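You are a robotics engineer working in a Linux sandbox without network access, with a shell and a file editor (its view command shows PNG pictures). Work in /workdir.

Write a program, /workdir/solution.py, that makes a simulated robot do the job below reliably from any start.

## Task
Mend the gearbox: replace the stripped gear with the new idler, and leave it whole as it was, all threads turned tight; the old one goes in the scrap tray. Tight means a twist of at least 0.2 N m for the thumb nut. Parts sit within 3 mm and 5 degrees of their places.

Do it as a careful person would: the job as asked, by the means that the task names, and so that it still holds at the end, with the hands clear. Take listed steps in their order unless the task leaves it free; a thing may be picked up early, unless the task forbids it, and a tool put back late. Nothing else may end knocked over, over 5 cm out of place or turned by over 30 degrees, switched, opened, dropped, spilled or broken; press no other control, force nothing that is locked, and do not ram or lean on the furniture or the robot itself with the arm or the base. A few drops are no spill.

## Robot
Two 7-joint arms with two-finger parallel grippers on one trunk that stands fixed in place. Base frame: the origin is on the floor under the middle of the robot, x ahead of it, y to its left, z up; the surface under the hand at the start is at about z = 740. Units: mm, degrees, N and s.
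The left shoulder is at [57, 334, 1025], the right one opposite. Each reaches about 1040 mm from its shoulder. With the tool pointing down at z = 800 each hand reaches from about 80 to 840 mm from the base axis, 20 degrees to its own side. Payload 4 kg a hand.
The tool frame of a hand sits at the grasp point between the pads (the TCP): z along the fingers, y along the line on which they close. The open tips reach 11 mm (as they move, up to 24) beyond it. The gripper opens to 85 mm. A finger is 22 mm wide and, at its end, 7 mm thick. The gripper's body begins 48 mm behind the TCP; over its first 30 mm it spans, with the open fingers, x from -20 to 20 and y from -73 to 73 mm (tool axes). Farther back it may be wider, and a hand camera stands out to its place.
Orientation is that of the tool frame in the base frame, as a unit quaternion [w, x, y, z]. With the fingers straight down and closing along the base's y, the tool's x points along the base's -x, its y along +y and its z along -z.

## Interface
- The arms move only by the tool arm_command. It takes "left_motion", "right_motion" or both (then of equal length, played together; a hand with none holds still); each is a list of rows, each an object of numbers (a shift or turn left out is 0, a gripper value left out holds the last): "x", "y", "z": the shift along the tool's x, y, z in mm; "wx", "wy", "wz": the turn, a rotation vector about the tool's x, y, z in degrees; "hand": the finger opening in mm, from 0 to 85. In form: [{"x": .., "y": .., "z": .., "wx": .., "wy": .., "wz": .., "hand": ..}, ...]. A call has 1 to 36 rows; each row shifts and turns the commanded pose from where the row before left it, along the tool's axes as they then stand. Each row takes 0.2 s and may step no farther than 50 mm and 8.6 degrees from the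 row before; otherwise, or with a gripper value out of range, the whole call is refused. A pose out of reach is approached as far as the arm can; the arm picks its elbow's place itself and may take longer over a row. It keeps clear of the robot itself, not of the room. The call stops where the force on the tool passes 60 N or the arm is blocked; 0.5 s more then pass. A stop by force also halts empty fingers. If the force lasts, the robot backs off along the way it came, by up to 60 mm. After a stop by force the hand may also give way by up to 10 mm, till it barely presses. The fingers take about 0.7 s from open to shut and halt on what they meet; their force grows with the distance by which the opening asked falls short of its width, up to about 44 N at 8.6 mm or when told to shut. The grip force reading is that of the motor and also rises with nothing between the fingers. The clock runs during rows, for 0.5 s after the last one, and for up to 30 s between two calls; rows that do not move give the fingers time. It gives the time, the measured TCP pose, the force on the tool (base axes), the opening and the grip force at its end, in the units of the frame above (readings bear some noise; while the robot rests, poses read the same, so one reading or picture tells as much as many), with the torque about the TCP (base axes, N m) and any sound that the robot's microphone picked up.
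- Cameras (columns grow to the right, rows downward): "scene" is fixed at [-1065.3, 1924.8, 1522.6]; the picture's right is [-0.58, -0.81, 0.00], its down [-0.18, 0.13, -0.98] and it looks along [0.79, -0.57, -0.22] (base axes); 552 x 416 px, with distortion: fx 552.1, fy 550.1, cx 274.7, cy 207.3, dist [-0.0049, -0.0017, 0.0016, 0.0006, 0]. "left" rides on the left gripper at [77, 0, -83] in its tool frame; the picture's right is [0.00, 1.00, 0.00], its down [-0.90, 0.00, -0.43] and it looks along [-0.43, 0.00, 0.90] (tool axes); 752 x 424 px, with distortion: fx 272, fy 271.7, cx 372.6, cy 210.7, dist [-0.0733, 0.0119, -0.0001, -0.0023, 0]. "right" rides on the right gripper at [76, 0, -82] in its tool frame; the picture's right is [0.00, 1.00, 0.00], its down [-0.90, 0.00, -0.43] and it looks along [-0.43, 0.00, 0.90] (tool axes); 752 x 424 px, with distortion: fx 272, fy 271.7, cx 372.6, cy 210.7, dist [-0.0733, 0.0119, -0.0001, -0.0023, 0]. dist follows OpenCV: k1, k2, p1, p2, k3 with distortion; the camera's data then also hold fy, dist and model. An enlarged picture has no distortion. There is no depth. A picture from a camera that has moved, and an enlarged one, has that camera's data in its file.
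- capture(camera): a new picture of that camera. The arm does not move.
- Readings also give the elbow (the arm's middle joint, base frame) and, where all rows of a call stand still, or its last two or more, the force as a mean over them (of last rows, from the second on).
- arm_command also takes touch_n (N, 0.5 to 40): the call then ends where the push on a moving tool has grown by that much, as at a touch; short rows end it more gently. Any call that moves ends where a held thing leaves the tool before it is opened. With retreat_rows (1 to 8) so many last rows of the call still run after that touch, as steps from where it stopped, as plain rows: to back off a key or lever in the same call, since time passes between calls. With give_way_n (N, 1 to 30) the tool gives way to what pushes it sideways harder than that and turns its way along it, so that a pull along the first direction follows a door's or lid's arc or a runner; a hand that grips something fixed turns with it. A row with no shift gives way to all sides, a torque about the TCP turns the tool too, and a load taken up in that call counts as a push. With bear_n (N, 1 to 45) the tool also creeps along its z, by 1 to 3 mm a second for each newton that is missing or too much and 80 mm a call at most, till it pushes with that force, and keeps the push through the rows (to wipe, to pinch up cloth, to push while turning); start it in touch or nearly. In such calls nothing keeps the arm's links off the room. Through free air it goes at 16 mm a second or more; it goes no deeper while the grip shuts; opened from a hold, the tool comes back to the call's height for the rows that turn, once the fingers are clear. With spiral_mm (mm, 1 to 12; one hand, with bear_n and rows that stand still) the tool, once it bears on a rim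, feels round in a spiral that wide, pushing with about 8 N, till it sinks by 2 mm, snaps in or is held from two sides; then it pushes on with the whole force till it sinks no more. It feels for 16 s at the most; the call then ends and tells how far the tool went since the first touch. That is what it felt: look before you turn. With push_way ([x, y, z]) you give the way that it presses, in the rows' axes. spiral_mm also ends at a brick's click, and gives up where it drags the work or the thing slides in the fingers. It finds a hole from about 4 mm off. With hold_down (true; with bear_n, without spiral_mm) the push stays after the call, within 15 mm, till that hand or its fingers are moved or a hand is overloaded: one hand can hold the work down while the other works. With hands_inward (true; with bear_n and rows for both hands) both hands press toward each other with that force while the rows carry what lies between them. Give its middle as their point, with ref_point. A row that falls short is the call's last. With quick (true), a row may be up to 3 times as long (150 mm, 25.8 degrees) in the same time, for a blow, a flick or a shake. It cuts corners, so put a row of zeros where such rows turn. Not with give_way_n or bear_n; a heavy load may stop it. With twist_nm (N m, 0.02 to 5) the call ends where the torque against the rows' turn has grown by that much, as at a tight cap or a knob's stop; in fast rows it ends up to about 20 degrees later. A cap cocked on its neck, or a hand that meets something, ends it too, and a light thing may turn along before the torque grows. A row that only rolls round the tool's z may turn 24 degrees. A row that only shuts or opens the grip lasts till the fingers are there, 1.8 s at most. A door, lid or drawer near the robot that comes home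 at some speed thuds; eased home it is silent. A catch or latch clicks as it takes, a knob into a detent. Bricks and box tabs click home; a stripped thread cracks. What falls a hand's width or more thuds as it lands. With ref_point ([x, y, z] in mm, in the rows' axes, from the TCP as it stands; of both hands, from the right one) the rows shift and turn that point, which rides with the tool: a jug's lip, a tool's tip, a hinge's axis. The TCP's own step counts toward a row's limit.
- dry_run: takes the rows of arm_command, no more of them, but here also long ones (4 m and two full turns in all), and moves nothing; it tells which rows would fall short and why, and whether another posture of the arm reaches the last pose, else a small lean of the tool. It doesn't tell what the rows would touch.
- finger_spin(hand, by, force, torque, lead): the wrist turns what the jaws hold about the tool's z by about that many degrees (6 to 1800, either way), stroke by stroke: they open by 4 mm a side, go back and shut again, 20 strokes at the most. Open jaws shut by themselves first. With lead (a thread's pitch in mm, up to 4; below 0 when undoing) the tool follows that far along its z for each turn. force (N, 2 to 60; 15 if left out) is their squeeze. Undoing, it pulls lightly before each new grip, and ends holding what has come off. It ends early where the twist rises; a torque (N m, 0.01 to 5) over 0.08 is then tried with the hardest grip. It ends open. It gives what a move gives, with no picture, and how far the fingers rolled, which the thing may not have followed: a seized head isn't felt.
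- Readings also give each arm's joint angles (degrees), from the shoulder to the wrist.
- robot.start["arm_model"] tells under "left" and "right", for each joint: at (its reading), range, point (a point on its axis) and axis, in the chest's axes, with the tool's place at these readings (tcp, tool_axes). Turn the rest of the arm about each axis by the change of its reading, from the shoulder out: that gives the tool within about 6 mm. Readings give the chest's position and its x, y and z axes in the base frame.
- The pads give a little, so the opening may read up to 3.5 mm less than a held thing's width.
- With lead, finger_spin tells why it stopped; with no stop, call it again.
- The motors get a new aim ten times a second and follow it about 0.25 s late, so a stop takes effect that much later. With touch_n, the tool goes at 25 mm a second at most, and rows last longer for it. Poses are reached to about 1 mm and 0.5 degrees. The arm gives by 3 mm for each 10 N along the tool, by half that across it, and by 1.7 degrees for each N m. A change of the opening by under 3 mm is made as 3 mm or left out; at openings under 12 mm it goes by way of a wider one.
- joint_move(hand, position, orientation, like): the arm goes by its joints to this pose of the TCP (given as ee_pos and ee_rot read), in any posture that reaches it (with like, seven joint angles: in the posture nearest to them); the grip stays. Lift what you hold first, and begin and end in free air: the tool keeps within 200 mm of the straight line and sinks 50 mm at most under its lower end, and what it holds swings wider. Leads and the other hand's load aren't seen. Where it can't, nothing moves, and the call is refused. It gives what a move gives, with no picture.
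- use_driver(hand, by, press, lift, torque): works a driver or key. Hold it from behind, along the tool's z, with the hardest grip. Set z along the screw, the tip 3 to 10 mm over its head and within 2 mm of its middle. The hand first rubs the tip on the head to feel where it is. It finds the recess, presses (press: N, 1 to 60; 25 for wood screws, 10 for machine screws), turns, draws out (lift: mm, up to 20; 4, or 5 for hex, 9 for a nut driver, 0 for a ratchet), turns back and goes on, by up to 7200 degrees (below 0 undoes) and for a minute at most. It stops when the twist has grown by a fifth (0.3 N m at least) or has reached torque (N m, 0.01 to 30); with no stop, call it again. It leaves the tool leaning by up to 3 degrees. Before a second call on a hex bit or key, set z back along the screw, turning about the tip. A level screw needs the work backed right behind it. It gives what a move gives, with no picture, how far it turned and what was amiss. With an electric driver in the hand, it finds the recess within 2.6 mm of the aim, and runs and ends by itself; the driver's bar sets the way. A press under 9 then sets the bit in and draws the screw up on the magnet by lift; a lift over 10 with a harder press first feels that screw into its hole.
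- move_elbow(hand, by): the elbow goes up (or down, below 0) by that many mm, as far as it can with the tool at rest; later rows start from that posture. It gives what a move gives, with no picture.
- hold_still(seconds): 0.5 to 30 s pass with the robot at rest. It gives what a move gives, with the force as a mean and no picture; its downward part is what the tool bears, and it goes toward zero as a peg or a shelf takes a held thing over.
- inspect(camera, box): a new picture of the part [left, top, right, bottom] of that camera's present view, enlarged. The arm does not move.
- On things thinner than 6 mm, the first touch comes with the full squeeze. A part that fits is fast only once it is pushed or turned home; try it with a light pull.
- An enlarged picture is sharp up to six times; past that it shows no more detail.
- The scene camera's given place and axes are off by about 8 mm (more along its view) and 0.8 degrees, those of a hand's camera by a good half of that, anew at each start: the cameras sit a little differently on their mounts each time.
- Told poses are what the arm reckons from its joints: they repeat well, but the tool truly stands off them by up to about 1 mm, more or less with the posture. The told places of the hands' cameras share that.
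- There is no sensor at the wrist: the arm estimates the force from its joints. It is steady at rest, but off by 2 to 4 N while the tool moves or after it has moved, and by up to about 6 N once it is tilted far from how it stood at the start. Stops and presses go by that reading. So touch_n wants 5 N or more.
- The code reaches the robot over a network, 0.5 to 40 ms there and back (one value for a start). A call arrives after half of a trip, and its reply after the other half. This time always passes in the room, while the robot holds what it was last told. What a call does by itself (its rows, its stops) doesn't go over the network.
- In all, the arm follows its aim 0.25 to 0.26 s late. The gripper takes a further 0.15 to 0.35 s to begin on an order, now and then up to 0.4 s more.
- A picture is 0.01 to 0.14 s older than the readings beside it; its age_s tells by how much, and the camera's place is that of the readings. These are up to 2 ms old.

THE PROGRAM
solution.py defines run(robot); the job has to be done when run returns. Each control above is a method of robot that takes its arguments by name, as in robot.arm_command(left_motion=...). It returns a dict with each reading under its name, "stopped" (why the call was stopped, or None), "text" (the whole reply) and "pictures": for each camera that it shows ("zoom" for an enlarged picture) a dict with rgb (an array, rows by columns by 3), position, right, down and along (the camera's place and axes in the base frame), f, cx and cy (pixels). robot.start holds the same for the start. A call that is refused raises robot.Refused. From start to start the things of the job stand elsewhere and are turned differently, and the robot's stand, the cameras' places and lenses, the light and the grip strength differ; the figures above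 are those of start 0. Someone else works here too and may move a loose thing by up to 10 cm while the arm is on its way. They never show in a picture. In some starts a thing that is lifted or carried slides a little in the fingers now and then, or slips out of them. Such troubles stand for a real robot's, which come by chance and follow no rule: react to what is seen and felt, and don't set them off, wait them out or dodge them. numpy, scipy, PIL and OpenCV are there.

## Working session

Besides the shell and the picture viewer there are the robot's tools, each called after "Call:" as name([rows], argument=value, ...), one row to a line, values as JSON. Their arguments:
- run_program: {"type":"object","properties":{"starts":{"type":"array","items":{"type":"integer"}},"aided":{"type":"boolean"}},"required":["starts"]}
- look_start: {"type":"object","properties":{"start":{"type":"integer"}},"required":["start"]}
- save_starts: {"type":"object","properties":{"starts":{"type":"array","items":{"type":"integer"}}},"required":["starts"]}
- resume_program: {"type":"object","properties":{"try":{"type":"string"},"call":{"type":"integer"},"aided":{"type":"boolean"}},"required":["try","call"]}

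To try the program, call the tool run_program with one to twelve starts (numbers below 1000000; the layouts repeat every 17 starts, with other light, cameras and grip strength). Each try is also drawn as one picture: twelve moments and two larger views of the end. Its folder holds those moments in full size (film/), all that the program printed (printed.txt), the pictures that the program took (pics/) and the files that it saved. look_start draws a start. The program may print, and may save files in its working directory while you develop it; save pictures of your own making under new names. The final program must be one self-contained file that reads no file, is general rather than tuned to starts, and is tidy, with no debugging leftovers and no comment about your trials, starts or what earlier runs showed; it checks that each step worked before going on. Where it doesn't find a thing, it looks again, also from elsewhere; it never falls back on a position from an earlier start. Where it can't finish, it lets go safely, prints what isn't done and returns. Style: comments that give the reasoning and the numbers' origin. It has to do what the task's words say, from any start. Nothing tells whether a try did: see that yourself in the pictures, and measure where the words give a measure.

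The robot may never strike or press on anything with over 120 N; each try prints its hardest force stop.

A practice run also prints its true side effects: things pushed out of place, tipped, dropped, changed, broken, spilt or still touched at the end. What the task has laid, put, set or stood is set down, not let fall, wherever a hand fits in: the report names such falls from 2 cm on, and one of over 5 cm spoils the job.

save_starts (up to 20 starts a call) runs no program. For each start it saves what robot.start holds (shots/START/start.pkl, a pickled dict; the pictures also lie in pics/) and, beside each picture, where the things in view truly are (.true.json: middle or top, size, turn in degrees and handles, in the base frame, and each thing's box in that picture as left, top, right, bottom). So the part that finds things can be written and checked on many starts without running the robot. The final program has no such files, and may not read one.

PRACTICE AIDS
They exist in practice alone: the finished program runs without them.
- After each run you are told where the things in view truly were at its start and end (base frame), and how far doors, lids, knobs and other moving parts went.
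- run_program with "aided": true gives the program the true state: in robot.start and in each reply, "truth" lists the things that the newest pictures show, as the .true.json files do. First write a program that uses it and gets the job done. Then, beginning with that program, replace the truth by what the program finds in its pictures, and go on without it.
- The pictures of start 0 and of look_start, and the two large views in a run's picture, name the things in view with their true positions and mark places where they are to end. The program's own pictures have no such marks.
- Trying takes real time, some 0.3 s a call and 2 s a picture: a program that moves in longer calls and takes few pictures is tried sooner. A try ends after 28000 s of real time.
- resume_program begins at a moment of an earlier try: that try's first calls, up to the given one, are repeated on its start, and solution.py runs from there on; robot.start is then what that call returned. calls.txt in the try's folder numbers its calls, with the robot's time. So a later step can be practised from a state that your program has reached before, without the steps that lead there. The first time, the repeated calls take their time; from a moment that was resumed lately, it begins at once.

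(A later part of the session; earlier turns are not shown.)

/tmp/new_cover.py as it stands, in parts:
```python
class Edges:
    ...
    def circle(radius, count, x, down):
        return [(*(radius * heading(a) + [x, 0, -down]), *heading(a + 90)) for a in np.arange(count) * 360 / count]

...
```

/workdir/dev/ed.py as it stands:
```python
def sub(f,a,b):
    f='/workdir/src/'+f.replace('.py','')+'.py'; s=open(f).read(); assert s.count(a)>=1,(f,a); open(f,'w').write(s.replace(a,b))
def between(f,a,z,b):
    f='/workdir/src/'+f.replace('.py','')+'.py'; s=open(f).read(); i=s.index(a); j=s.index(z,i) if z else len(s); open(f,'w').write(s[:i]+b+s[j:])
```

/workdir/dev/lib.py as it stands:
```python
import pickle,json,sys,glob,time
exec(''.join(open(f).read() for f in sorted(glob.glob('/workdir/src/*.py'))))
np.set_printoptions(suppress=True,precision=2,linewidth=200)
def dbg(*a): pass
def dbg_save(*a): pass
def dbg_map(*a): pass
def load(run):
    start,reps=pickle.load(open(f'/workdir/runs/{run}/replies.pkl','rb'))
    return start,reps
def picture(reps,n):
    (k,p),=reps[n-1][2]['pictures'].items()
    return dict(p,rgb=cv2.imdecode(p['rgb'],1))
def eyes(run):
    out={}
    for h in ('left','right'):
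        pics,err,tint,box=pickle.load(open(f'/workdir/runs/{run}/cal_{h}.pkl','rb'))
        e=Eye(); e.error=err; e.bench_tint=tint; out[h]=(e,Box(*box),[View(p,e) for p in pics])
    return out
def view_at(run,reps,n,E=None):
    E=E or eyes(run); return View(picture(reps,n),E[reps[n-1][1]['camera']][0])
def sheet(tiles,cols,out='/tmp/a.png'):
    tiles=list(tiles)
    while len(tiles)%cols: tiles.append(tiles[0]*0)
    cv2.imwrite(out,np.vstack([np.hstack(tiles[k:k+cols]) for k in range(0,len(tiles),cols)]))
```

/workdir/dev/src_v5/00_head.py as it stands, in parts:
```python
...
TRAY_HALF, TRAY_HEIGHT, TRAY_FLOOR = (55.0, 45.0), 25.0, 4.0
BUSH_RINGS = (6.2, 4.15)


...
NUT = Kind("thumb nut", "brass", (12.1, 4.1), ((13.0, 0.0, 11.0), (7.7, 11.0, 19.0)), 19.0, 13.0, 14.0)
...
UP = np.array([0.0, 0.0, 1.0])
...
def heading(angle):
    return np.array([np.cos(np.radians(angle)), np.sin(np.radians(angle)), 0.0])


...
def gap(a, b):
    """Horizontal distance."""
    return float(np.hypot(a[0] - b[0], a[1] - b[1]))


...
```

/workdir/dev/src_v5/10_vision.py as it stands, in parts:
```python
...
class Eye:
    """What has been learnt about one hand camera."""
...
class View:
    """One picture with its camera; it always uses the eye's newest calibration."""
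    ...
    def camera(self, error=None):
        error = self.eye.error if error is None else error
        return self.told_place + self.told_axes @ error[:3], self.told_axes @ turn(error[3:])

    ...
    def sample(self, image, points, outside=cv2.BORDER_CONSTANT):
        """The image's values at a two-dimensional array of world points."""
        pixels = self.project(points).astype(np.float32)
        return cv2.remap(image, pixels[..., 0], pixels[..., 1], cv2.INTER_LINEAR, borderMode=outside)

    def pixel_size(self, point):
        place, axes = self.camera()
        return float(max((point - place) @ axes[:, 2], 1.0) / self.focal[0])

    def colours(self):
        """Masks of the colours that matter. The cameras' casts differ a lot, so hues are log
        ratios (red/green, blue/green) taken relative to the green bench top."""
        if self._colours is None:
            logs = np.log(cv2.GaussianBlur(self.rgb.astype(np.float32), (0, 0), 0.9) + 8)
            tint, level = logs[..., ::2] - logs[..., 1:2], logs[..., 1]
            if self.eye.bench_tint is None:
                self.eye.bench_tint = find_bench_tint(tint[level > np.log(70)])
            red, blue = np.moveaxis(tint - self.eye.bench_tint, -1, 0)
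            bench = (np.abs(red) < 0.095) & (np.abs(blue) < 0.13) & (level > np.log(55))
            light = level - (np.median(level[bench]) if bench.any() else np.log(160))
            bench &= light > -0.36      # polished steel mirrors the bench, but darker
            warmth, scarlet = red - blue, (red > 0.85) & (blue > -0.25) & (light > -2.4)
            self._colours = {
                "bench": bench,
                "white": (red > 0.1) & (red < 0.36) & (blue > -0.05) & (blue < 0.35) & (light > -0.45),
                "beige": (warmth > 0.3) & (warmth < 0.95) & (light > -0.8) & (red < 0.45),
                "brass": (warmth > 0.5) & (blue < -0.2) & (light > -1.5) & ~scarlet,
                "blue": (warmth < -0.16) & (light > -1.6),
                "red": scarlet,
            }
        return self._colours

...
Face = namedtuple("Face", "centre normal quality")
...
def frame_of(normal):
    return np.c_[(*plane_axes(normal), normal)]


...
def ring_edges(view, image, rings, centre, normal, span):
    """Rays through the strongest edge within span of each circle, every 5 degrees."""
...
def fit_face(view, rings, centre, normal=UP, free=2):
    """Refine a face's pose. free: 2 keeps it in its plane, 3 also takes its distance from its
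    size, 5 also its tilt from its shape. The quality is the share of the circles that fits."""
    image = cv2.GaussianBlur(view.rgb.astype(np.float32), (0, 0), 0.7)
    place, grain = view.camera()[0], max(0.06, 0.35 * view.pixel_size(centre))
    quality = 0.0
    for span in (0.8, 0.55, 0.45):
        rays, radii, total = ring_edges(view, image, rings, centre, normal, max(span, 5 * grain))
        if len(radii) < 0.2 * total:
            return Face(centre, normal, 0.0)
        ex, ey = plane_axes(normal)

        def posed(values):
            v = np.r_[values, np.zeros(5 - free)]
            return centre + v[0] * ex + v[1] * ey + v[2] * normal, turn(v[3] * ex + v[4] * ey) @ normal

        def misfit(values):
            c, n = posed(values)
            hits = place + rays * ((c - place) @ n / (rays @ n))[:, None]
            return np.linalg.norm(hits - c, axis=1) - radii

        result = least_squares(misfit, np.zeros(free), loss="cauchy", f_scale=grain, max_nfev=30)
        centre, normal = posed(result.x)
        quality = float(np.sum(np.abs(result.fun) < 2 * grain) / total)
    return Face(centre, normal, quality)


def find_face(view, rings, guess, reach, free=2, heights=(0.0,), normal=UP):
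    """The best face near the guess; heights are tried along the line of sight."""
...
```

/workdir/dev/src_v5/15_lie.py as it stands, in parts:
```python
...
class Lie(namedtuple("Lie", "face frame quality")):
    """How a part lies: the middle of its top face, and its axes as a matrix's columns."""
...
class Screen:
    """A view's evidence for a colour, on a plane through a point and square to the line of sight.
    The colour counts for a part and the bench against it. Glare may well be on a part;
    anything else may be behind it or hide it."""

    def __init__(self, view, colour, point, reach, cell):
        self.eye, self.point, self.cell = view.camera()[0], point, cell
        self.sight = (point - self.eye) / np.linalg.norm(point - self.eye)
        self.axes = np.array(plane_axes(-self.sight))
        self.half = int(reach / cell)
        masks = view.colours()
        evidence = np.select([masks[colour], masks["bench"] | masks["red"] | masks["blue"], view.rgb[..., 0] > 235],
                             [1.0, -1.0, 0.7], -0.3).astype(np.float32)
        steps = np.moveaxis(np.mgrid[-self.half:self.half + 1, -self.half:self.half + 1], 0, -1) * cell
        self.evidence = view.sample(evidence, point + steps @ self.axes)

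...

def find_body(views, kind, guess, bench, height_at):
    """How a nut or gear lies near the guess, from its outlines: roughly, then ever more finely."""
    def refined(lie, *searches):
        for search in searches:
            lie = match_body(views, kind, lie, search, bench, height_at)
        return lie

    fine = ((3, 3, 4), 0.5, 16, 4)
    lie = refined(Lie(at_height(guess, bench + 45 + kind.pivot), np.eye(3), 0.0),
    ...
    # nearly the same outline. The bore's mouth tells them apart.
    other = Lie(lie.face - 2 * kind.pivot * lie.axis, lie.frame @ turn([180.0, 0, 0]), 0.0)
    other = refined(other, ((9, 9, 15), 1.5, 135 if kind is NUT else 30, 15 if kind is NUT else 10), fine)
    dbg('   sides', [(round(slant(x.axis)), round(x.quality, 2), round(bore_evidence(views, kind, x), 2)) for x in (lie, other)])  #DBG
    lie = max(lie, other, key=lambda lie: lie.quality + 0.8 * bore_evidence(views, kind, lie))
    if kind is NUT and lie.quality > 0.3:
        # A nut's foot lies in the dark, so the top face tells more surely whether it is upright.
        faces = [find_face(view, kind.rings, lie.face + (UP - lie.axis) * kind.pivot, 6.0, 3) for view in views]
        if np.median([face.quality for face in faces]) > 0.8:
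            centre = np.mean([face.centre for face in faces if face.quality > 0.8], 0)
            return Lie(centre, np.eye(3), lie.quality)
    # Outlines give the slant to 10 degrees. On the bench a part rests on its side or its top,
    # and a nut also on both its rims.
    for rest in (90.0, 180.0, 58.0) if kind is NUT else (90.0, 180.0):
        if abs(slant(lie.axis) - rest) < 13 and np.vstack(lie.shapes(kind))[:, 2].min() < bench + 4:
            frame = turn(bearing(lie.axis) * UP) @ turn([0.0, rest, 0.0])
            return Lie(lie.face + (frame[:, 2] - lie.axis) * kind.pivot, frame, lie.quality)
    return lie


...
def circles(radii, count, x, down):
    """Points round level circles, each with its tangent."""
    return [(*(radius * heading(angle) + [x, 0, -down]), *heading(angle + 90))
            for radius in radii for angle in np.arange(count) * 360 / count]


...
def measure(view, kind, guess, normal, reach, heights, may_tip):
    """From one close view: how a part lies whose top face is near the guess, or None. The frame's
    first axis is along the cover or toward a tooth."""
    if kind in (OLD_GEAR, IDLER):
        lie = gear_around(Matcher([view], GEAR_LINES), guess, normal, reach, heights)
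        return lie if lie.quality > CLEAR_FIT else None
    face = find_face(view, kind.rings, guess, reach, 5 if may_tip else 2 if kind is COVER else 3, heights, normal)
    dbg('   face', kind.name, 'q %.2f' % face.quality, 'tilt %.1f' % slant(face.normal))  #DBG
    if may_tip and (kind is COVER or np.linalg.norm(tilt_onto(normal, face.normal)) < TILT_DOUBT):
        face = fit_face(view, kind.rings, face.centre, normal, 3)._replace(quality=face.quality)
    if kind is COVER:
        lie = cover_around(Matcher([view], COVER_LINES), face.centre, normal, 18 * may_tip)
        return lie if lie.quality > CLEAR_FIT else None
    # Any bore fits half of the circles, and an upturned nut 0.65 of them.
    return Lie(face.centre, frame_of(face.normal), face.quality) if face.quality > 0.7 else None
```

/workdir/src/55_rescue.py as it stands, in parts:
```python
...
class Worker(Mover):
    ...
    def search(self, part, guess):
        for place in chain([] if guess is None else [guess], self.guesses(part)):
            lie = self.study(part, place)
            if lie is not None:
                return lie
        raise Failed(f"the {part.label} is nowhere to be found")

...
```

```bash
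cd /workdir && grep -n "candid\|pic call" runs/029_start1/log.txt | sed 's/array//g' | awk '$2>=230 && $2<=312' | cut -c1-170; cat /tmp/g3.py; cat > /tmp/v1.py <<'EOF'
exec(open('/workdir/dev/lib.py').read())
L=pickle.load(open('/workdir/runs/029_start1/lies.pkl','rb'))
T=[]
for k in (1,2):
    for p in L[k]['pics']:
        im=cv2.imdecode(p['rgb'],1)[...,::-1]; T.append(cv2.resize(im,(500,282)))
sheet(T,3)
EOF
python3 /tmp/v1.py
```

```text
84: 238    pic call 97 inspect
88: 242    pic call 99 capture
90: 247    pic call 101 capture
91: 247 candidates thumb nut 1 [(0.96, ([655., 148.])), (0.73, ([655., 148.])), (0.14, ([ 630., -112.])), (0.14, ([ 630., -112.])), (-0.09, ([ 918., -318.]))]
93: 250    pic call 103 inspect
95: 254    pic call 105 inspect
97: 258    pic call 107 inspect
106: 280    pic call 118 inspect
114: 295    pic call 126 capture
116: 300    pic call 128 capture
117: 300 candidates thumb nut 1 [(0.88, ([692., 155.])), (0.69, ([692., 155.])), (0.29, ([638., -98.])), (0.25, ([638., -98.])), (0.14, ([ 928., -302.]))]
119: 304    pic call 130 inspect
121: 308    pic call 132 inspect
123: 312    pic call 134 inspect
exec(open('/workdir/dev/lib.py').read())
run,k=sys.argv[1],int(sys.argv[2])
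K={k.name:k for k in (NUT,OLD_GEAR,IDLER)}
start,reps=load(run); E=eyes(run)
dbg=print
m=BenchMap(); B=E['left'][1]
things = {"gearbox": Footprint(B.middle, B.yaw, BOX_HALF, GEAR_SEAT + 3),"gearbox top": Footprint(B.middle, B.yaw, COVER_HALF, NUT_SEAT + NUT.height)}
m.survey(E['left'][2]+E['right'][2]+[View(start['pictures'][h],E[h][0]) for h in E],things)
L=pickle.load(open(f'/workdir/runs/{run}/lies.pkl','rb'))[k]
kind=K[L['kind']]; print(L['truth'])
e=Eye(); e.error=L['err']; e.bench_tint=L['tint']
V=[View(dict(p,rgb=cv2.imdecode(p['rgb'],1)),e) for p in L['pics']]
W=[v.without(L['wipe'],m.on_top(v)) for v in V]
_mb=match_body
def match_body(*a):
    r=_mb(*a); print('mb',r.face.round(1),'slant %.0f az %.0f q %.2f'%(slant(r.axis),bearing(r.axis),r.quality)); return r
_ff=find_face
def find_face(*a,**kw):
    r=_ff(*a,**kw); print('ff',r.centre.round(1),'%.2f'%r.quality); return r
lie=find_body(W,kind,L['guess'],L['bench'],m.height_at)
print(lie)
ims=[]
for v,w in zip(V,W):
    im=v.rgb.copy(); im2=v.rgb.copy(); im2[w.colours()[kind.colour]]=(255,0,255)
    for s in lie.shapes(kind): cv2.polylines(im,[cv2.convexHull(v.project(s).astype(np.int32))],True,(255,0,0),1)
    c=v.project(lie.face).astype(int); r=110
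    y0=np.clip(c[1]-r,0,im.shape[0]-2*r); x0=np.clip(c[0]-r,0,im.shape[1]-2*r)
    ims.append(np.vstack([im[y0:y0+2*r,x0:x0+2*r],im2[y0:y0+2*r,x0:x0+2*r]]))
cv2.imwrite('/tmp/a.png',cv2.resize(np.hstack(ims)[...,::-1],None,fx=1.4,fy=1.4))
```

View /tmp/a.png

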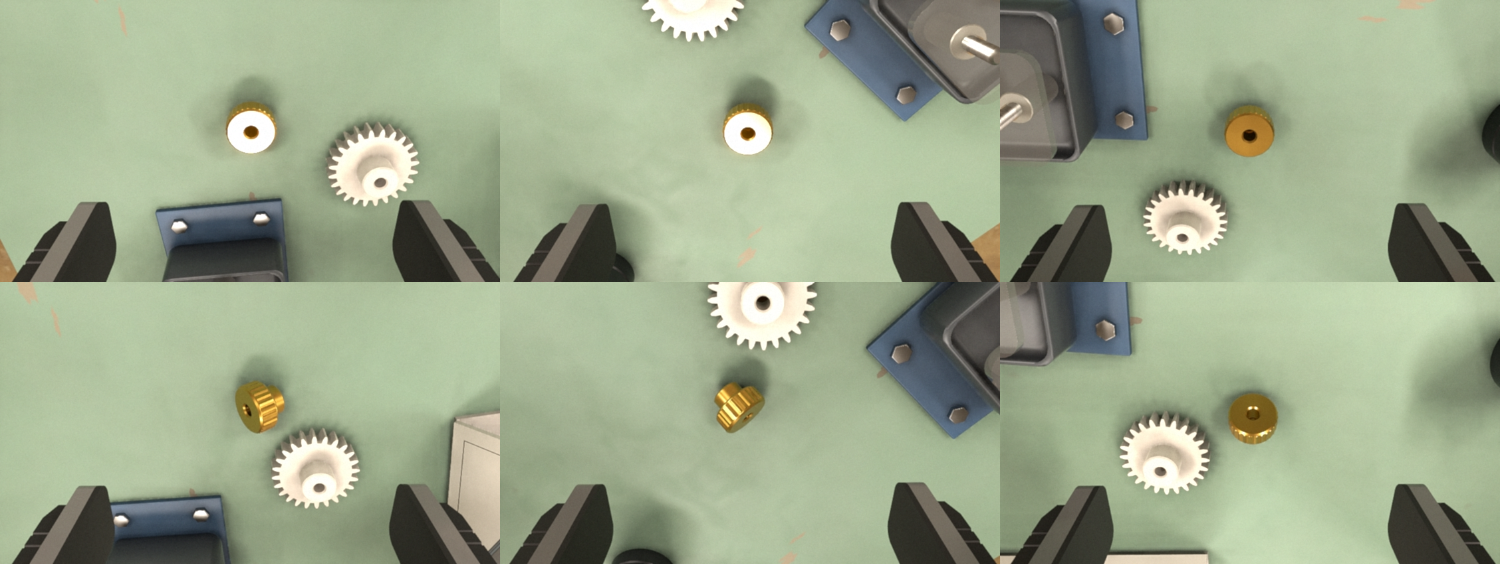

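```bash
cd /workdir && grep -n "  face\|examine" runs/029_start1/log.txt | sed 's/array//g' | cut -c1-120 | head -12; cat > /tmp/v2.py <<'EOF'
exec(open('/workdir/dev/lib.py').read())
run='029_start1'; start,reps=load(run); E=eyes(run)
T=[]
for n,g in ((97,(657,146,759.)),(118,(663,143,759.)),(103,(657,146,759.)),(107,(657,146,759.))):
    v=view_at(run,reps,n,E); g=np.array(g)
    f=find_face(v,NUT.rings,g,8.0,2); f3=find_face(v,NUT.rings,g,8.0,3)
    a,b=np.mgrid[-16:16:0.08,-16:16:0.08]
    im=v.sample(v.rgb,f.centre+np.dstack([a,b,0*a])).copy()
    r=np.arange(1,15,0.1); ang=np.radians(np.arange(0,360,5))
    P=f.centre+np.stack([np.outer(np.cos(ang),r),np.outer(np.sin(ang),r),np.zeros((72,len(r)))],-1)
    prof=v.sample(v.rgb.astype(np.float32),P); s=np.linalg.norm(np.gradient(prof,axis=1),axis=2).mean(0)
    pk=[(round(r[i],1),round(float(s[i]),1)) for i in range(1,len(r)-1) if s[i]>s[i-1] and s[i]>=s[i+1] and s[i]>1.5]
    print(n,'q %.2f %.2f'%(f.quality,f3.quality),f.centre,f3.centre,'px %.2f'%v.pixel_size(g),pk)
    for R in NUT.rings:
        for t in range(0,360,10): cv2.circle(im,(int(200+R/0.08*np.cos(np.radians(t))),int(200+R/0.08*np.sin(np.radians(t)))),1,(255,0,0),-1)
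    T.append(im[...,::-1])
sheet(T,4)
EOF
OMP_NUM_THREADS=1 python3 /tmp/v2.py
```

```text
59: 182    face thumb nut q 0.97 tilt 0.0
60: 182 examine thumb nut 1 (([646.9 , 135.81, 760.54]), ([-1.05, -1.26,  0.94]), 'yaw 0.0', 'q 0.97')
85: 238    face thumb nut q 0.58 tilt 0.0
86: 238 examine thumb nut 1 None
107: 280    face thumb nut q 0.70 tilt 0.0
108: 280 examine thumb nut 1 (([663.15, 143.23, 761.47]), ([ 3.88, -4.89,  1.87]), 'yaw 0.0', 'q 0.70')
174: 458    face thumb nut q 0.00 tilt 0.0
175: 458 examine thumb nut 1 None
196: 500    face thumb nut q 1.00 tilt 0.0
197: 500 examine thumb nut 1 (([646.47, 130.46, 760.26]), ([-1.95, -5.6 ,  0.66]), 'yaw 0.0', 'q 1.00')
237: 619    face thumb nut q 0.98 tilt 0.0
238: 619 examine thumb nut 1 (([647.65, 194.79, 760.59]), ([-0.41, -1.5 ,  0.99]), 'yaw 0.0', 'q 0.98')
97 q 0.40 0.54 [655.3  148.02 759.  ] [656.46 146.56 761.9 ] px 0.21 [(np.float64(2.8), 13.3), (np.float64(4.0), 46.9), (np.float64(12.4), 35.6), (np.float64(13.4), 5.9), (np.float64(14.1), 4.9)]
118 q 0.44 0.70 [662.4  144.38 759.  ] [663.15 143.24 761.46] px 0.20 [(np.float64(2.2), 2.4), (np.float64(3.0), 13.7), (np.float64(4.0), 57.0), (np.float64(12.3), 49.9), (np.float64(13.3), 6.5), (np.float64(13.8), 4.4)]
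103 q 0.51 0.61 [655.5  147.62 759.  ] [655.89 149.54 762.57] px 0.35 [(np.float64(2.9), 9.5), (np.float64(3.9), 33.7), (np.float64(12.4), 27.8), (np.float64(13.4), 3.8), (np.float64(14.0), 3.6)]
107 q 0.79 0.85 [655.53 148.08 759.  ] [654.34 148.   761.34] px 0.35 [(np.float64(3.0), 9.2), (np.float64(4.1), 13.9), (np.float64(12.3), 8.1), (np.float64(14.0), 1.7)]
```

View /tmp/a.png

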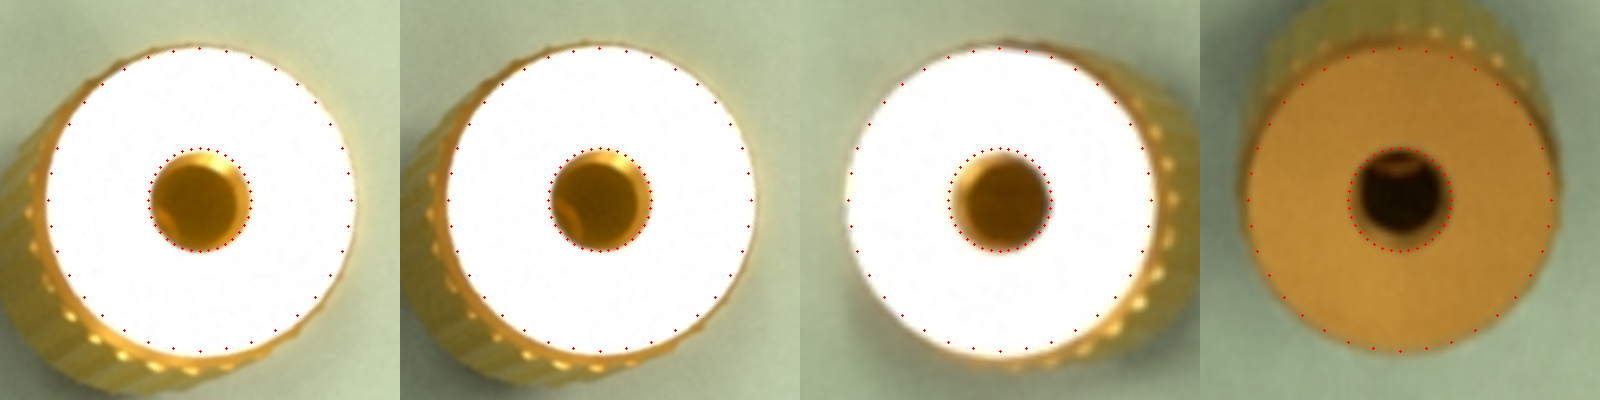

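```bash
cd /workdir && cp src/10_vision.py /tmp/old_vision.py && cat > /tmp/e.py <<'EOF'
exec(open('dev/ed.py').read())
sub('10_vision','''    quality = 0.0
    for span in (0.8, 0.55, 0.45):''','''    # Glare makes a face look broader, outward and into its bore alike; then that is fitted, too.
    midway = np.mean(rings) * np.array([[heading(angle) for angle in range(0, 360, 30)]]) @ frame_of(normal).T
    glares = int(np.median(view.sample(image, centre + midway)[..., 1]) > 245)
    for span in (0.8, 0.55, 0.45):''')
sub('10_vision','''            v = np.r_[values, np.zeros(5 - free)]''','''            v = np.r_[values[:free], np.zeros(5 - free)]''')
sub('10_vision','''            return np.linalg.norm(hits - c, axis=1) - radii

        result = least_squares(misfit, np.zeros(free), loss="cauchy", f_scale=grain, max_nfev=30)
        centre, normal = posed(result.x)
        quality = float(np.sum(np.abs(result.fun) < 2 * grain) / total)
    return Face(centre, normal, quality)''','''            spread = glares * np.clip(values[-1], -0.1, 0.4) * np.sign(radii - np.mean(rings))
            return np.linalg.norm(hits - c, axis=1) - radii - spread

        result = least_squares(misfit, np.zeros(free + glares), loss="cauchy", f_scale=grain, max_nfev=30)
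        centre, normal = posed(result.x)
    return Face(centre, normal, float(np.sum(np.abs(result.fun) < 2 * grain) / total))''')
sub('10_vision','''                "red": scarlet,
''','''                "red": scarlet,
                "glare": self.rgb[..., 0] > 235,
''')
sub('15_lie','''Glare may well be on a part;
    anything else may be behind it or hide it."""''','''Glare within a nut's radius of the
    colour may well be on the part; anything else may be behind it or hide it."""''')
sub('15_lie','''        evidence = np.select([masks[colour], masks["bench"] | masks["red"] | masks["blue"], view.rgb[..., 0] > 235],
                             [1.0, -1.0, 0.7], -0.3).astype(np.float32)
''','''        to_colour = cv2.distanceTransform((~masks[colour]).astype(np.uint8), cv2.DIST_L2, 3) * view.pixel_size(point)
        glare = masks["glare"] & (to_colour < NUT.radius)
        evidence = np.select([masks[colour], masks["bench"] | masks["red"] | masks["blue"], glare],
                             [1.0, -1.0, 0.7], -0.3).astype(np.float32)
''')
EOF
python3 /tmp/e.py && cat > /tmp/t6.py <<'EOF'
exec(open('/workdir/dev/lib.py').read())
import re
from multiprocessing import Pool
cv2.setNumThreads(1)
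OLD={}; exec(open('/workdir/src/00_head.py').read()+open('/tmp/old_vision.py').read(),OLD)
def go(run):
    try: start,reps=load(run); E=eyes(run)
    except Exception: return []
    L=open(f'/workdir/runs/{run}/log.txt').read().split('\n'); out=[]
    for i,l in enumerate(L[:-3]):
        m=re.search(r'pic call (\d+) inspect',l)
        if not m or not ('face thumb nut' in L[i+1] or 'nut rise' in L[i+1]): continue
        n=int(m[1]); v=view_at(run,reps,n,E); h=reps[n-1][1]['camera']
        r=next(reps[k][2] for k in range(n-1,-1,-1) if h+'_ee_pos' in reps[k][2])
        what='rise' if 'nut rise' in L[i+1] else 'examine' if 'examine' in L[i+2] else 'grip'
        if what=='examine':
            p=re.search(r'\[([^\]]*)\]',L[i+2])
            if not p: g=np.array(r[h+'_ee_pos'])-[0,0,42+10]
            else: g=np.array([float(x) for x in p[1].split(',')])
        else: g=np.array(r[h+'_ee_pos'])-[0,0,10]
        a=OLD['find_face'](v,NUT.rings,g,9.0,3,(0.,4.,-4.)); b=find_face(v,NUT.rings,g,9.0,3,(0.,4.,-4.))
        out.append((run,n,what,a.quality,b.quality,b.centre-a.centre))
    return out
runs=[r.split('/')[-1] for r in sorted(glob.glob('/workdir/runs/02[14569]_*'))]
with Pool(2) as p: res=sum(p.map(go,runs),[])
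print(len(res),'pictures; changed',sum(abs(r[3]-r[4])>1e-6 or np.abs(r[5]).max()>1e-3 for r in res))
for r in res:
    if abs(r[3]-r[4])>0.04 or np.abs(r[5]).max()>0.5 or r[4]<0.8: print(r[0],r[1],r[2],'%.2f -> %.2f'%r[3:5],r[5])
EOF
OMP_NUM_THREADS=1 python3 /tmp/t6.py
```

```text
311 pictures; changed 125
021_start5 75 rise 1.00 -> 0.95 [-0.04  0.3  -0.36]
024_start104 200 examine 0.66 -> 0.66 [0. 0. 0.]
024_start104 212 examine 0.74 -> 0.74 [0. 0. 0.]
024_start111 213 examine 0.74 -> 0.74 [0. 0. 0.]
024_start117 124 examine 0.74 -> 0.74 [0. 0. 0.]
024_start117 250 examine 0.37 -> 0.37 [0. 0. 0.]
025_start200 75 rise 0.76 -> 0.76 [0. 0. 0.]
025_start204 75 rise 1.00 -> 0.95 [-0.04  0.14 -0.18]
025_start204 218 examine 0.76 -> 0.76 [0. 0. 0.]
025_start210 219 examine 0.69 -> 0.69 [0. 0. 0.]
029_start1 97 examine 0.56 -> 0.99 [-0.52  0.75 -1.47]
029_start1 118 examine 0.69 -> 1.00 [-0.34  0.57 -1.16]
029_start1 190 examine 0.00 -> 0.00 [0. 0. 0.]
029_start1 285 examine 0.88 -> 1.00 [ 0.    0.51 -0.85]
029_start15 128 examine 0.72 -> 0.72 [0. 0. 0.]
029_start15 222 examine 0.67 -> 0.67 [0. 0. 0.]
029_start15 234 examine 0.73 -> 0.73 [0. 0. 0.]
029_start15 278 examine 0.79 -> 0.79 [0. 0. 0.]
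```

```bash
cd /workdir && cat > /tmp/v3.py <<'EOF'
exec(open('/workdir/dev/lib.py').read())
T=[]
for run,n in (('024_start104',200),('025_start210',219),('029_start15',222),('024_start117',250),('025_start200',75),('024_start111',213)):
    start,reps=load(run); E=eyes(run); v=view_at(run,reps,n,E); h=reps[n-1][1]['camera']
    r=next(reps[k][2] for k in range(n-1,-1,-1) if h+'_ee_pos' in reps[k][2])
    g=np.array(r[h+'_ee_pos'])-[0,0,10 if n==75 else 52]
    f=find_face(v,NUT.rings,g,16.0,3,(0.,4.,-4.))
    a,b=np.mgrid[-16:16:0.12,-16:16:0.12]
    im=v.sample(v.rgb,f.centre+np.dstack([a,b,0*a])).copy()
    r=np.arange(1,15,0.1); ang=np.radians(np.arange(0,360,5))
    P=f.centre+np.stack([np.outer(np.cos(ang),r),np.outer(np.sin(ang),r),np.zeros((72,len(r)))],-1)
    prof=v.sample(v.rgb.astype(np.float32),P); s=np.linalg.norm(np.gradient(prof,axis=1),axis=2).mean(0)
    pk=[(round(float(r[i]),1),round(float(s[i]),1)) for i in range(1,len(r)-1) if s[i]>s[i-1] and s[i]>=s[i+1] and s[i]>1.5]
    print(run,n,'q %.2f'%(f.quality),f.centre,'px %.2f'%v.pixel_size(g),pk)
    image=cv2.GaussianBlur(v.rgb.astype(np.float32),(0,0),0.7)
    rays,radii,_=ring_edges(v,image,NUT.rings,f.centre,UP,0.45); pl=v.camera()[0]; H=pl+rays*((f.centre-pl)[2]/rays[:,2])[:,None]-f.centre
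    for p,R in zip(H,radii): cv2.circle(im,(int(133.3+p[1]/0.12),int(133.3+p[0]/0.12)),1,(255,0,0) if abs(np.hypot(*p[:2])-R)>0.145 else (0,0,255),-1)
    T.append(im[...,::-1])
sheet(T,6)
EOF
OMP_NUM_THREADS=1 python3 /tmp/v3.py
```

```text
024_start104 200 q 0.66 [612.07 279.09 759.41] px 0.21 [(2.2, 2.4), (2.4, 2.3), (2.9, 14.8), (4.2, 12.9), (4.5, 2.3), (12.1, 7.3), (12.5, 7.3), (12.9, 5.3), (13.8, 2.6)]
025_start210 219 q 0.72 [730.61 -91.51 760.8 ] px 0.21 [(2.9, 11.3), (4.1, 12.3), (12.1, 6.1), (13.1, 4.0), (13.3, 4.1), (13.8, 2.8)]
029_start15 222 q 0.67 [442.58  51.31 761.6 ] px 0.20 [(2.8, 8.6), (4.1, 9.4), (12.2, 6.7), (13.2, 3.7), (13.8, 2.9)]
024_start117 250 q 0.37 [575.57  54.64 758.69] px 0.21 [(2.0, 9.7), (3.3, 15.3), (4.1, 19.7), (4.9, 7.9), (5.2, 6.6), (5.9, 4.7), (6.7, 6.4), (7.5, 4.6), (8.0, 10.9), (8.6, 10.0), (8.9, 8.7), (9.5, 7.4), (9.9, 9.2), (10.2, 10.4), (10.9, 6.8), (11.5, 4.7), (11.9, 3.7), (12.6, 2.5), (12.9, 2.5), (14.2, 1.8), (14.7, 1.6)]
025_start200 75 q 0.76 [630.72 -69.6  815.44] px 0.13 [(1.4, 7.1), (2.6, 21.5), (3.0, 6.4), (3.3, 5.8), (4.1, 23.7), (12.1, 36.0), (12.9, 7.3), (13.5, 19.0), (14.1, 8.8)]
024_start111 213 q 0.75 [ 707.93 -163.46  761.15] px 0.20 [(2.4, 3.3), (2.9, 12.9), (4.1, 11.6), (12.1, 9.6), (12.6, 4.6), (12.8, 4.6), (13.3, 6.0), (13.7, 3.5)]
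```

View /tmp/a.png

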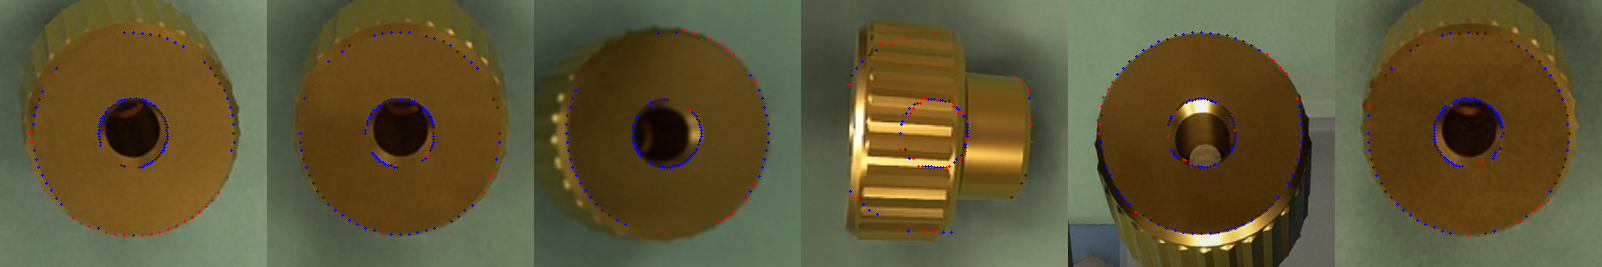

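```bash
cd /workdir && cat > /tmp/t7.py <<'EOF'
exec(open('/workdir/dev/lib.py').read())
from multiprocessing import Pool
cv2.setNumThreads(1)
def go(f):
    out=[]
    for k,L in enumerate(pickle.load(open(f,'rb'))):
        t=L.get('truth')
        if L['kind']!='thumb nut' or not t or gap(t['centre'],L['guess'])>30 or t['centre'][2]<700: continue
        e=Eye(); e.error=L['err']; e.bench_tint=L['tint']
        V=[View(dict(p,rgb=cv2.imdecode(p['rgb'],1)),e) for p in L['pics']]
        g=np.array(t['centre'],float)+[0,0,9.5]
        top=[find_face(v,NUT.rings,g,6.0,3) for v in V]
        foot={r:[find_face(v,(r,4.1),g,6.0,3).quality for v in V] for r in (6.6,6.9,7.2)}
        out.append((t['tilt'],f.split('/')[-2],k,[x.quality for x in top],foot))
    return out
with Pool(2) as p: res=sum(p.map(go,sorted(glob.glob('/workdir/runs/0[12]*/lies.pkl'))),[])
res.sort(key=lambda r:r[0]); pickle.dump(res,open('/tmp/t7.pkl','wb'))
for name,lo,hi in (('up',0,5),('tilt',6,40),('58',41,130),('tilt',131,170),('over',171,180)):
    R=[r for r in res if lo<=r[0]<=hi]
    if not R: continue
    q=lambda a:np.percentile(np.ravel(np.concatenate(a)),[0,10,50,90,100]).round(2)
    print(name,len(R),'top',q([r[3] for r in R]),'median top',q([[np.median(r[3])] for r in R]))
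    for x in (6.6,6.9,7.2): print('    foot',x,q([r[4][x] for r in R]),'top-foot',q([np.subtract(r[3],r[4][x]) for r in R]))
EOF
OMP_NUM_THREADS=1 python3 /tmp/t7.py
```

```text
up 19 top [0.69 0.77 0.97 1.   1.  ] median top [0.77 0.82 0.98 1.   1.  ]
    foot 6.6 [0.   0.36 0.5  0.52 0.56] top-foot [0.32 0.35 0.47 0.51 0.95]
    foot 6.9 [0.   0.36 0.5  0.53 0.58] top-foot [0.33 0.35 0.47 0.51 0.95]
    foot 7.2 [0.   0.36 0.5  0.53 0.58] top-foot [0.33 0.35 0.46 0.5  0.95]
58 86 top [0.15 0.31 0.43 0.51 0.6 ] median top [0.29 0.36 0.43 0.48 0.51]
    foot 6.6 [0.   0.37 0.51 0.59 0.62] top-foot [-0.28 -0.17 -0.08  0.03  0.19]
    foot 6.9 [0.   0.38 0.51 0.57 0.64] top-foot [-0.26 -0.15 -0.08  0.03  0.19]
    foot 7.2 [0.   0.37 0.5  0.58 0.63] top-foot [-0.25 -0.15 -0.06  0.03  0.19]
tilt 2 top [0.32 0.33 0.42 0.5  0.56] median top [0.33 0.34 0.38 0.42 0.43]
    foot 6.6 [0.36 0.42 0.49 0.53 0.56] top-foot [-0.15 -0.15 -0.07  0.03  0.06]
    foot 6.9 [0.42 0.44 0.53 0.61 0.62] top-foot [-0.18 -0.17 -0.12 -0.03 -0.01]
    foot 7.2 [0.47 0.49 0.58 0.74 0.74] top-foot [-0.33 -0.28 -0.19 -0.09 -0.02]
over 30 top [0.33 0.51 0.6  0.66 0.69] median top [0.48 0.55 0.6  0.65 0.67]
    foot 6.6 [0.38 0.5  0.6  0.9  0.99] top-foot [-0.37 -0.29 -0.03  0.12  0.27]
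    foot 6.9 [0.39 0.74 0.84 0.99 1.  ] top-foot [-0.44 -0.38 -0.27 -0.11  0.01]
    foot 7.2 [0.43 0.81 0.99 1.   1.  ] top-foot [-0.49 -0.43 -0.38 -0.24 -0.04]
```

```bash
cd /workdir && cat > /tmp/e.py <<'EOF'
exec(open('dev/ed.py').read())
sub('00_head','BUSH_RINGS = (6.2, 4.15)\n','BUSH_RINGS, NUT_FOOT_RINGS = (6.2, 4.15), (7.2, 4.1)\n')
sub('15_lie','''def find_body(views''','''def is_nut_top(view, face):
    """The bore alone fits half of the circles, at either end of a nut, and in dull light the top's
    rim adds little. So the fit has to be better than that of the foot's circles."""
    foot = find_face(view, NUT_FOOT_RINGS, face.centre, 4.0, 3, normal=face.normal)
    return face.quality > max(0.6, foot.quality + 0.12)


def find_body(views''')
sub('15_lie','''        if np.median([face.quality for face in faces]) > 0.8:
            centre = np.mean([face.centre for face in faces if face.quality > 0.8], 0)
            return Lie(centre, np.eye(3), lie.quality)
''','''        tops = [face.centre for view, face in zip(views, faces) if is_nut_top(view, face)]
        if len(tops) > 1:
            return Lie(np.mean(tops, 0), np.eye(3), lie.quality)
''')
sub('15_lie','''    # Any bore fits half of the circles, and an upturned nut 0.65 of them.
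    return Lie(face.centre, frame_of(face.normal), face.quality) if face.quality > 0.7 else None
''','''    return Lie(face.centre, frame_of(face.normal), face.quality) if is_nut_top(view, face) else None
''')
EOF
python3 /tmp/e.py && python3 - <<'EOF'
s=open('/tmp/t6.py').read()
s=s.replace("b.centre-a.centre))","b.centre-a.centre,is_nut_top(v,b),find_face(v,NUT_FOOT_RINGS,b.centre,4.0,3).quality))")
s=s[:s.index("for r in res:\n")]+"for r in res:\n    if not r[6] or r[4]-r[7]<0.22: print(r[0],r[1],r[2],'%.2f foot %.2f'%(r[4],r[7]),r[6])\n"
open('/tmp/t6.py','w').write(s)
EOF
OMP_NUM_THREADS=1 python3 /tmp/t6.py; cat /tmp/g2.py | head -30; OMP_NUM_THREADS=1 python3 /tmp/g2.py 0 "thumb nut" | tail -22
```

```text
311 pictures; changed 125
024_start117 250 examine 0.37 foot 0.39 False
029_start1 190 examine 0.00 foot 0.00 False
exec(open('/workdir/dev/lib.py').read())
import os
from multiprocessing import Pool
cv2.setNumThreads(1)
K={k.name:k for k in (NUT,OLD_GEAR,IDLER)}
def job(run):
    global dbg
    start,reps=load(run); E=eyes(run); out=[]; msg=[]
    dbg=lambda *a: msg.append(a[1])
    m=BenchMap(); B=E['left'][1]
    things = {"gearbox": Footprint(B.middle, B.yaw, BOX_HALF, GEAR_SEAT + 3),"gearbox top": Footprint(B.middle, B.yaw, COVER_HALF, NUT_SEAT + NUT.height)}
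    m.survey(E['left'][2]+E['right'][2]+[View(start['pictures'][h],E[h][0]) for h in E],things); last=None
    for k,L in enumerate(pickle.load(open(f'/workdir/runs/{run}/lies.pkl','rb'))):
        t=L['truth']
        if L['kind'] not in sys.argv[2].split(',') or not t or (last and np.linalg.norm(np.array(t['centre'])-last['centre'])<3 and abs(t['tilt']-last['tilt'])<8): continue
        last=t; kind=K[L['kind']]
        e=Eye(); e.error=L['err']; e.bench_tint=L['tint']
        V=[View(dict(p,rgb=cv2.imdecode(p['rgb'],1)),e) for p in L['pics']]
        t0=time.time(); msg.clear()
        lie=find_body([v.without(L['wipe'],m.on_top(v)) for v in V],kind,L['guess'],L['bench'],m.height_at)
        mid=lie.face-lie.axis*kind.height/2
        out.append(f"{run} {k} slant {slant(lie.axis):.0f} ({t['tilt']}) q {lie.quality:.2f} {(mid-t['centre']).round(0)} {msg} was {slant(L['lie'][1][:,2]):.0f} {time.time()-t0:.0f}s")
    return out
runs=[f.split('/')[3] for f in sorted(glob.glob(f'/workdir/runs/{sys.argv[1]}*/lies.pkl'))]
with Pool(2) as p:
    for o in p.map(job,runs):
        for l in o: print(l)
029_start12 1 slant 180 (180) q 0.67 [-0.  0. -1.] [[(176, 0.67, 0.29), (61, 0.52, 0.0)]] was 180 2s
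029_start12 2 slant 90 (90) q 0.78 [ 0.  1. -2.] [[(94, 0.78, 0.0), (73, 0.66, 0.0)]] was 90 2s
029_start12 3 slant 58 (58) q 0.72 [-0.  1.  0.] [[(61, 0.72, 0.05), (88, 0.66, 0.0)]] was 58 2s
029_start12 4 slant 58 (58) q 0.82 [ 0.  1. -0.] [[(63, 0.82, 0.01), (33, 0.74, 0.0)]] was 58 2s
029_start12 5 slant 58 (58) q 0.79 [ 0.  1. -0.] [[(64, 0.79, 0.02), (158, 0.74, 0.0)]] was 58 2s
029_start15 1 slant 90 (90) q 0.74 [-0.  0.  0.] [[(86, 0.74, 0.0), (100, 0.64, 0.0)]] was 90 2s
029_start15 2 slant 90 (90) q 0.84 [ 0. -0. -1.] [[(90, 0.84, 0.0), (94, 0.76, 0.0)]] was 90 2s
029_start15 3 slant 90 (90) q 0.52 [-1.  0. -0.] [[(88, 0.52, 0.0), (35, 0.46, 0.0)]] was 90 2s
029_start15 4 slant 90 (90) q 0.80 [-1.  0.  0.] [[(88, 0.8, 0.0), (95, 0.74, 0.0)]] was 90 2s
029_start15 6 slant 90 (90) q 0.77 [-0.  0.  0.] [[(94, 0.77, 0.0), (83, 0.68, 0.0)]] was 90 2s
029_start15 7 slant 0 (0) q 0.93 [-0.  0.  2.] [[(17, 0.93, 0.55), (19, 0.93, 0.52)]] was 0 2s
029_start15 8 slant 90 (90) q 0.76 [-1.  1. -0.] [[(95, 0.76, 0.0), (83, 0.7, 0.0)]] was 90 2s
029_start15 9 slant 90 (90) q 0.71 [ 0.  0. -1.] [[(95, 0.71, 0.0), (79, 0.57, 0.0)]] was 90 2s
029_start4 1 slant 90 (90) q 0.69 [ 0. -0. -1.] [[(93, 0.69, 0.0), (81, 0.62, 0.0)]] was 90 2s
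029_start4 2 slant 90 (0) q -0.22 [   1. -118.    8.] [[(90, -0.22, 0.04), (86, -0.24, 0.0)]] was 74 2s
029_start6 0 slant 90 (90) q 0.78 [ 0.  1. -1.] [[(90, 0.78, 0.0), (66, 0.67, 0.0)]] was 90 2s
029_start6 1 slant 90 (90) q 0.71 [-0.  1.  1.] [[(85, 0.71, 0.0), (95, 0.66, 0.0)]] was 90 2s
029_start6 2 slant 81 (0) q -0.06 [  -5. -120.  -13.] [[(81, -0.06, 0.0), (103, -0.09, 0.0)]] was 103 2s
029_start9 0 slant 180 (180) q 0.95 [-0. -0.  2.] [[(172, 0.95, 0.31), (55, 0.82, 0.0)]] was 180 2s
029_start9 1 slant 90 (90) q 0.78 [-1.  0.  1.] [[(87, 0.78, 0.0), (97, 0.73, 0.0)]] was 90 2s
029_start9 2 slant 52 (58) q 0.47 [-0. -0.  2.] [[(52, 0.47, 0.13), (113, 0.44, 0.0)]] was 52 2s
029_start9 3 slant 103 (0) q -0.15 [   0. -122.    4.] [[(103, -0.15, 0.07), (75, -0.16, 0.04)]] was 75 2s
```

```bash
cd /workdir && (OMP_NUM_THREADS=1 python3 /tmp/g2.py 0 "thumb nut,idler,stripped gear" > /tmp/g2.out); python3 - <<'EOF'
import re
n=0
for l in open('/tmp/g2.out'):
    m=re.search(r'slant (\d+) \((\d+)\) q ([-\d.]+) \[([^\]]*)\]',l); n+=1
    err=max(abs(float(x)) for x in m[4].split())
    if float(m[3])>0.3 and (abs(int(m[1])-int(m[2]))>13 or err>4): print(l.strip()[:150])
    if float(m[3])<=0.3 and err<15: print('LOW',l.strip()[:150])
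print(n)
EOF
grep "029_start1 " /tmp/g2.out | cut -c1-140
```

```text
019_start22 6 slant 180 (164) q 0.90 [-1.  0.  0.] [[(168, 0.9, 0.0), (56, 0.81, 0.0)]] was 166 2s
023_start2 0 slant 161 (0) q 0.62 [-3. -2. -3.] [[(17, 0.66, 0.03), (161, 0.62, 0.42)]] was 155 2s
023_start2 2 slant 158 (0) q 0.61 [-3. -1. -2.] [[(15, 0.65, 0.07), (158, 0.61, 0.46)]] was 26 2s
023_start2 3 slant 159 (0) q 0.62 [-2. -3. -2.] [[(19, 0.67, 0.02), (159, 0.62, 0.38)]] was 25 2s
LOW 027_start3 5 slant 139 (142) q 0.19 [-1.  0.  2.] [[(139, 0.19, 0.0), (41, 0.17, 0.0)]] was 139 2s
027_start5 0 slant 180 (6) q 0.61 [-0. -1. -4.] [[(11, 0.69, 0.04), (179, 0.61, 0.42)]] was 180 2s
027_start5 3 slant 180 (6) q 0.61 [ 0. -0. -4.] [[(13, 0.7, 0.04), (180, 0.61, 0.41)]] was 180 2s
027_start5 5 slant 160 (0) q 0.61 [-2. -1. -3.] [[(20, 0.65, 0.0), (160, 0.61, 0.38)]] was 160 2s
028_start11 0 slant 166 (0) q 0.59 [-1. -2. -3.] [[(16, 0.63, 0.07), (166, 0.59, 0.42)]] was 166 2s
028_start11 1 slant 153 (13) q 0.60 [ -3.   2. -10.] [[(153, 0.6, 0.14), (34, 0.6, 0.0)]] was 153 2s
028_start11 2 slant 158 (0) q 0.58 [-2.  3. -2.] [[(17, 0.66, 0.0), (158, 0.58, 0.46)]] was 158 2s
028_start11 3 slant 160 (0) q 0.61 [-3. -2. -3.] [[(21, 0.65, 0.0), (160, 0.61, 0.47)]] was 160 2s
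028_start11 4 slant 159 (0) q 0.56 [-4. -1. -2.] [[(21, 0.62, 0.0), (159, 0.56, 0.44)]] was 159 2s
028_start11 6 slant 159 (0) q 0.56 [-4. -1. -2.] [[(21, 0.62, 0.0), (159, 0.56, 0.4)]] was 159 2s
028_start11 9 slant 160 (0) q 0.58 [-4. -2. -2.] [[(20, 0.64, 0.0), (160, 0.58, 0.45)]] was 160 2s
028_start11 12 slant 158 (0) q 0.58 [-4. -1. -2.] [[(21, 0.65, 0.0), (158, 0.58, 0.46)]] was 158 2s
028_start8 0 slant 180 (0) q 0.56 [ 1.  1. -5.] [[(16, 0.65, 0.06), (177, 0.56, 0.49)]] was 180 2s
028_start8 1 slant 180 (0) q 0.57 [-0.  0. -5.] [[(19, 0.65, 0.0), (177, 0.57, 0.5)]] was 180 2s
028_start8 4 slant 180 (0) q 0.56 [ 1.  0. -5.] [[(18, 0.64, 0.07), (178, 0.56, 0.48)]] was 180 2s
029_start12 0 slant 165 (180) q 0.84 [ 0. -1.  1.] [[(165, 0.84, 0.09), (55, 0.71, 0.0)]] was 165 2s
207
029_start1 0 slant 0 (0) q 0.69 [-1.  1.  1.] [[(39, 0.73, 0.03), (2, 0.69, 0.61)]] was 14 2s
029_start1 1 slant 0 (0) q 0.77 [-2.  1.  2.] [[(23, 0.77, 0.5), (148, 0.78, 0.15)]] was 23 2s
029_start1 2 slant 58 (58) q 0.86 [-1.  0. -0.] [[(65, 0.86, 0.05), (165, 0.85, 0.0)]] was 155 2s
029_start1 6 slant 0 (0) q 0.80 [-2.  1.  1.] [[(21, 0.79, 0.53), (22, 0.8, 0.53)]] was 22 2s
029_start1 7 slant 180 (180) q 0.77 [-1.  1.  0.] [[(176, 0.77, 0.32), (58, 0.59, 0.0)]] was 180 2s
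029_start1 8 slant 90 (90) q 0.73 [-1.  0.  0.] [[(90, 0.73, 0.0), (78, 0.65, 0.0)]] was 90 2s
029_start1 9 slant 58 (58) q 0.61 [-1.  1. -0.] [[(62, 0.61, 0.0), (155, 0.56, 0.0)]] was 58 2s
```

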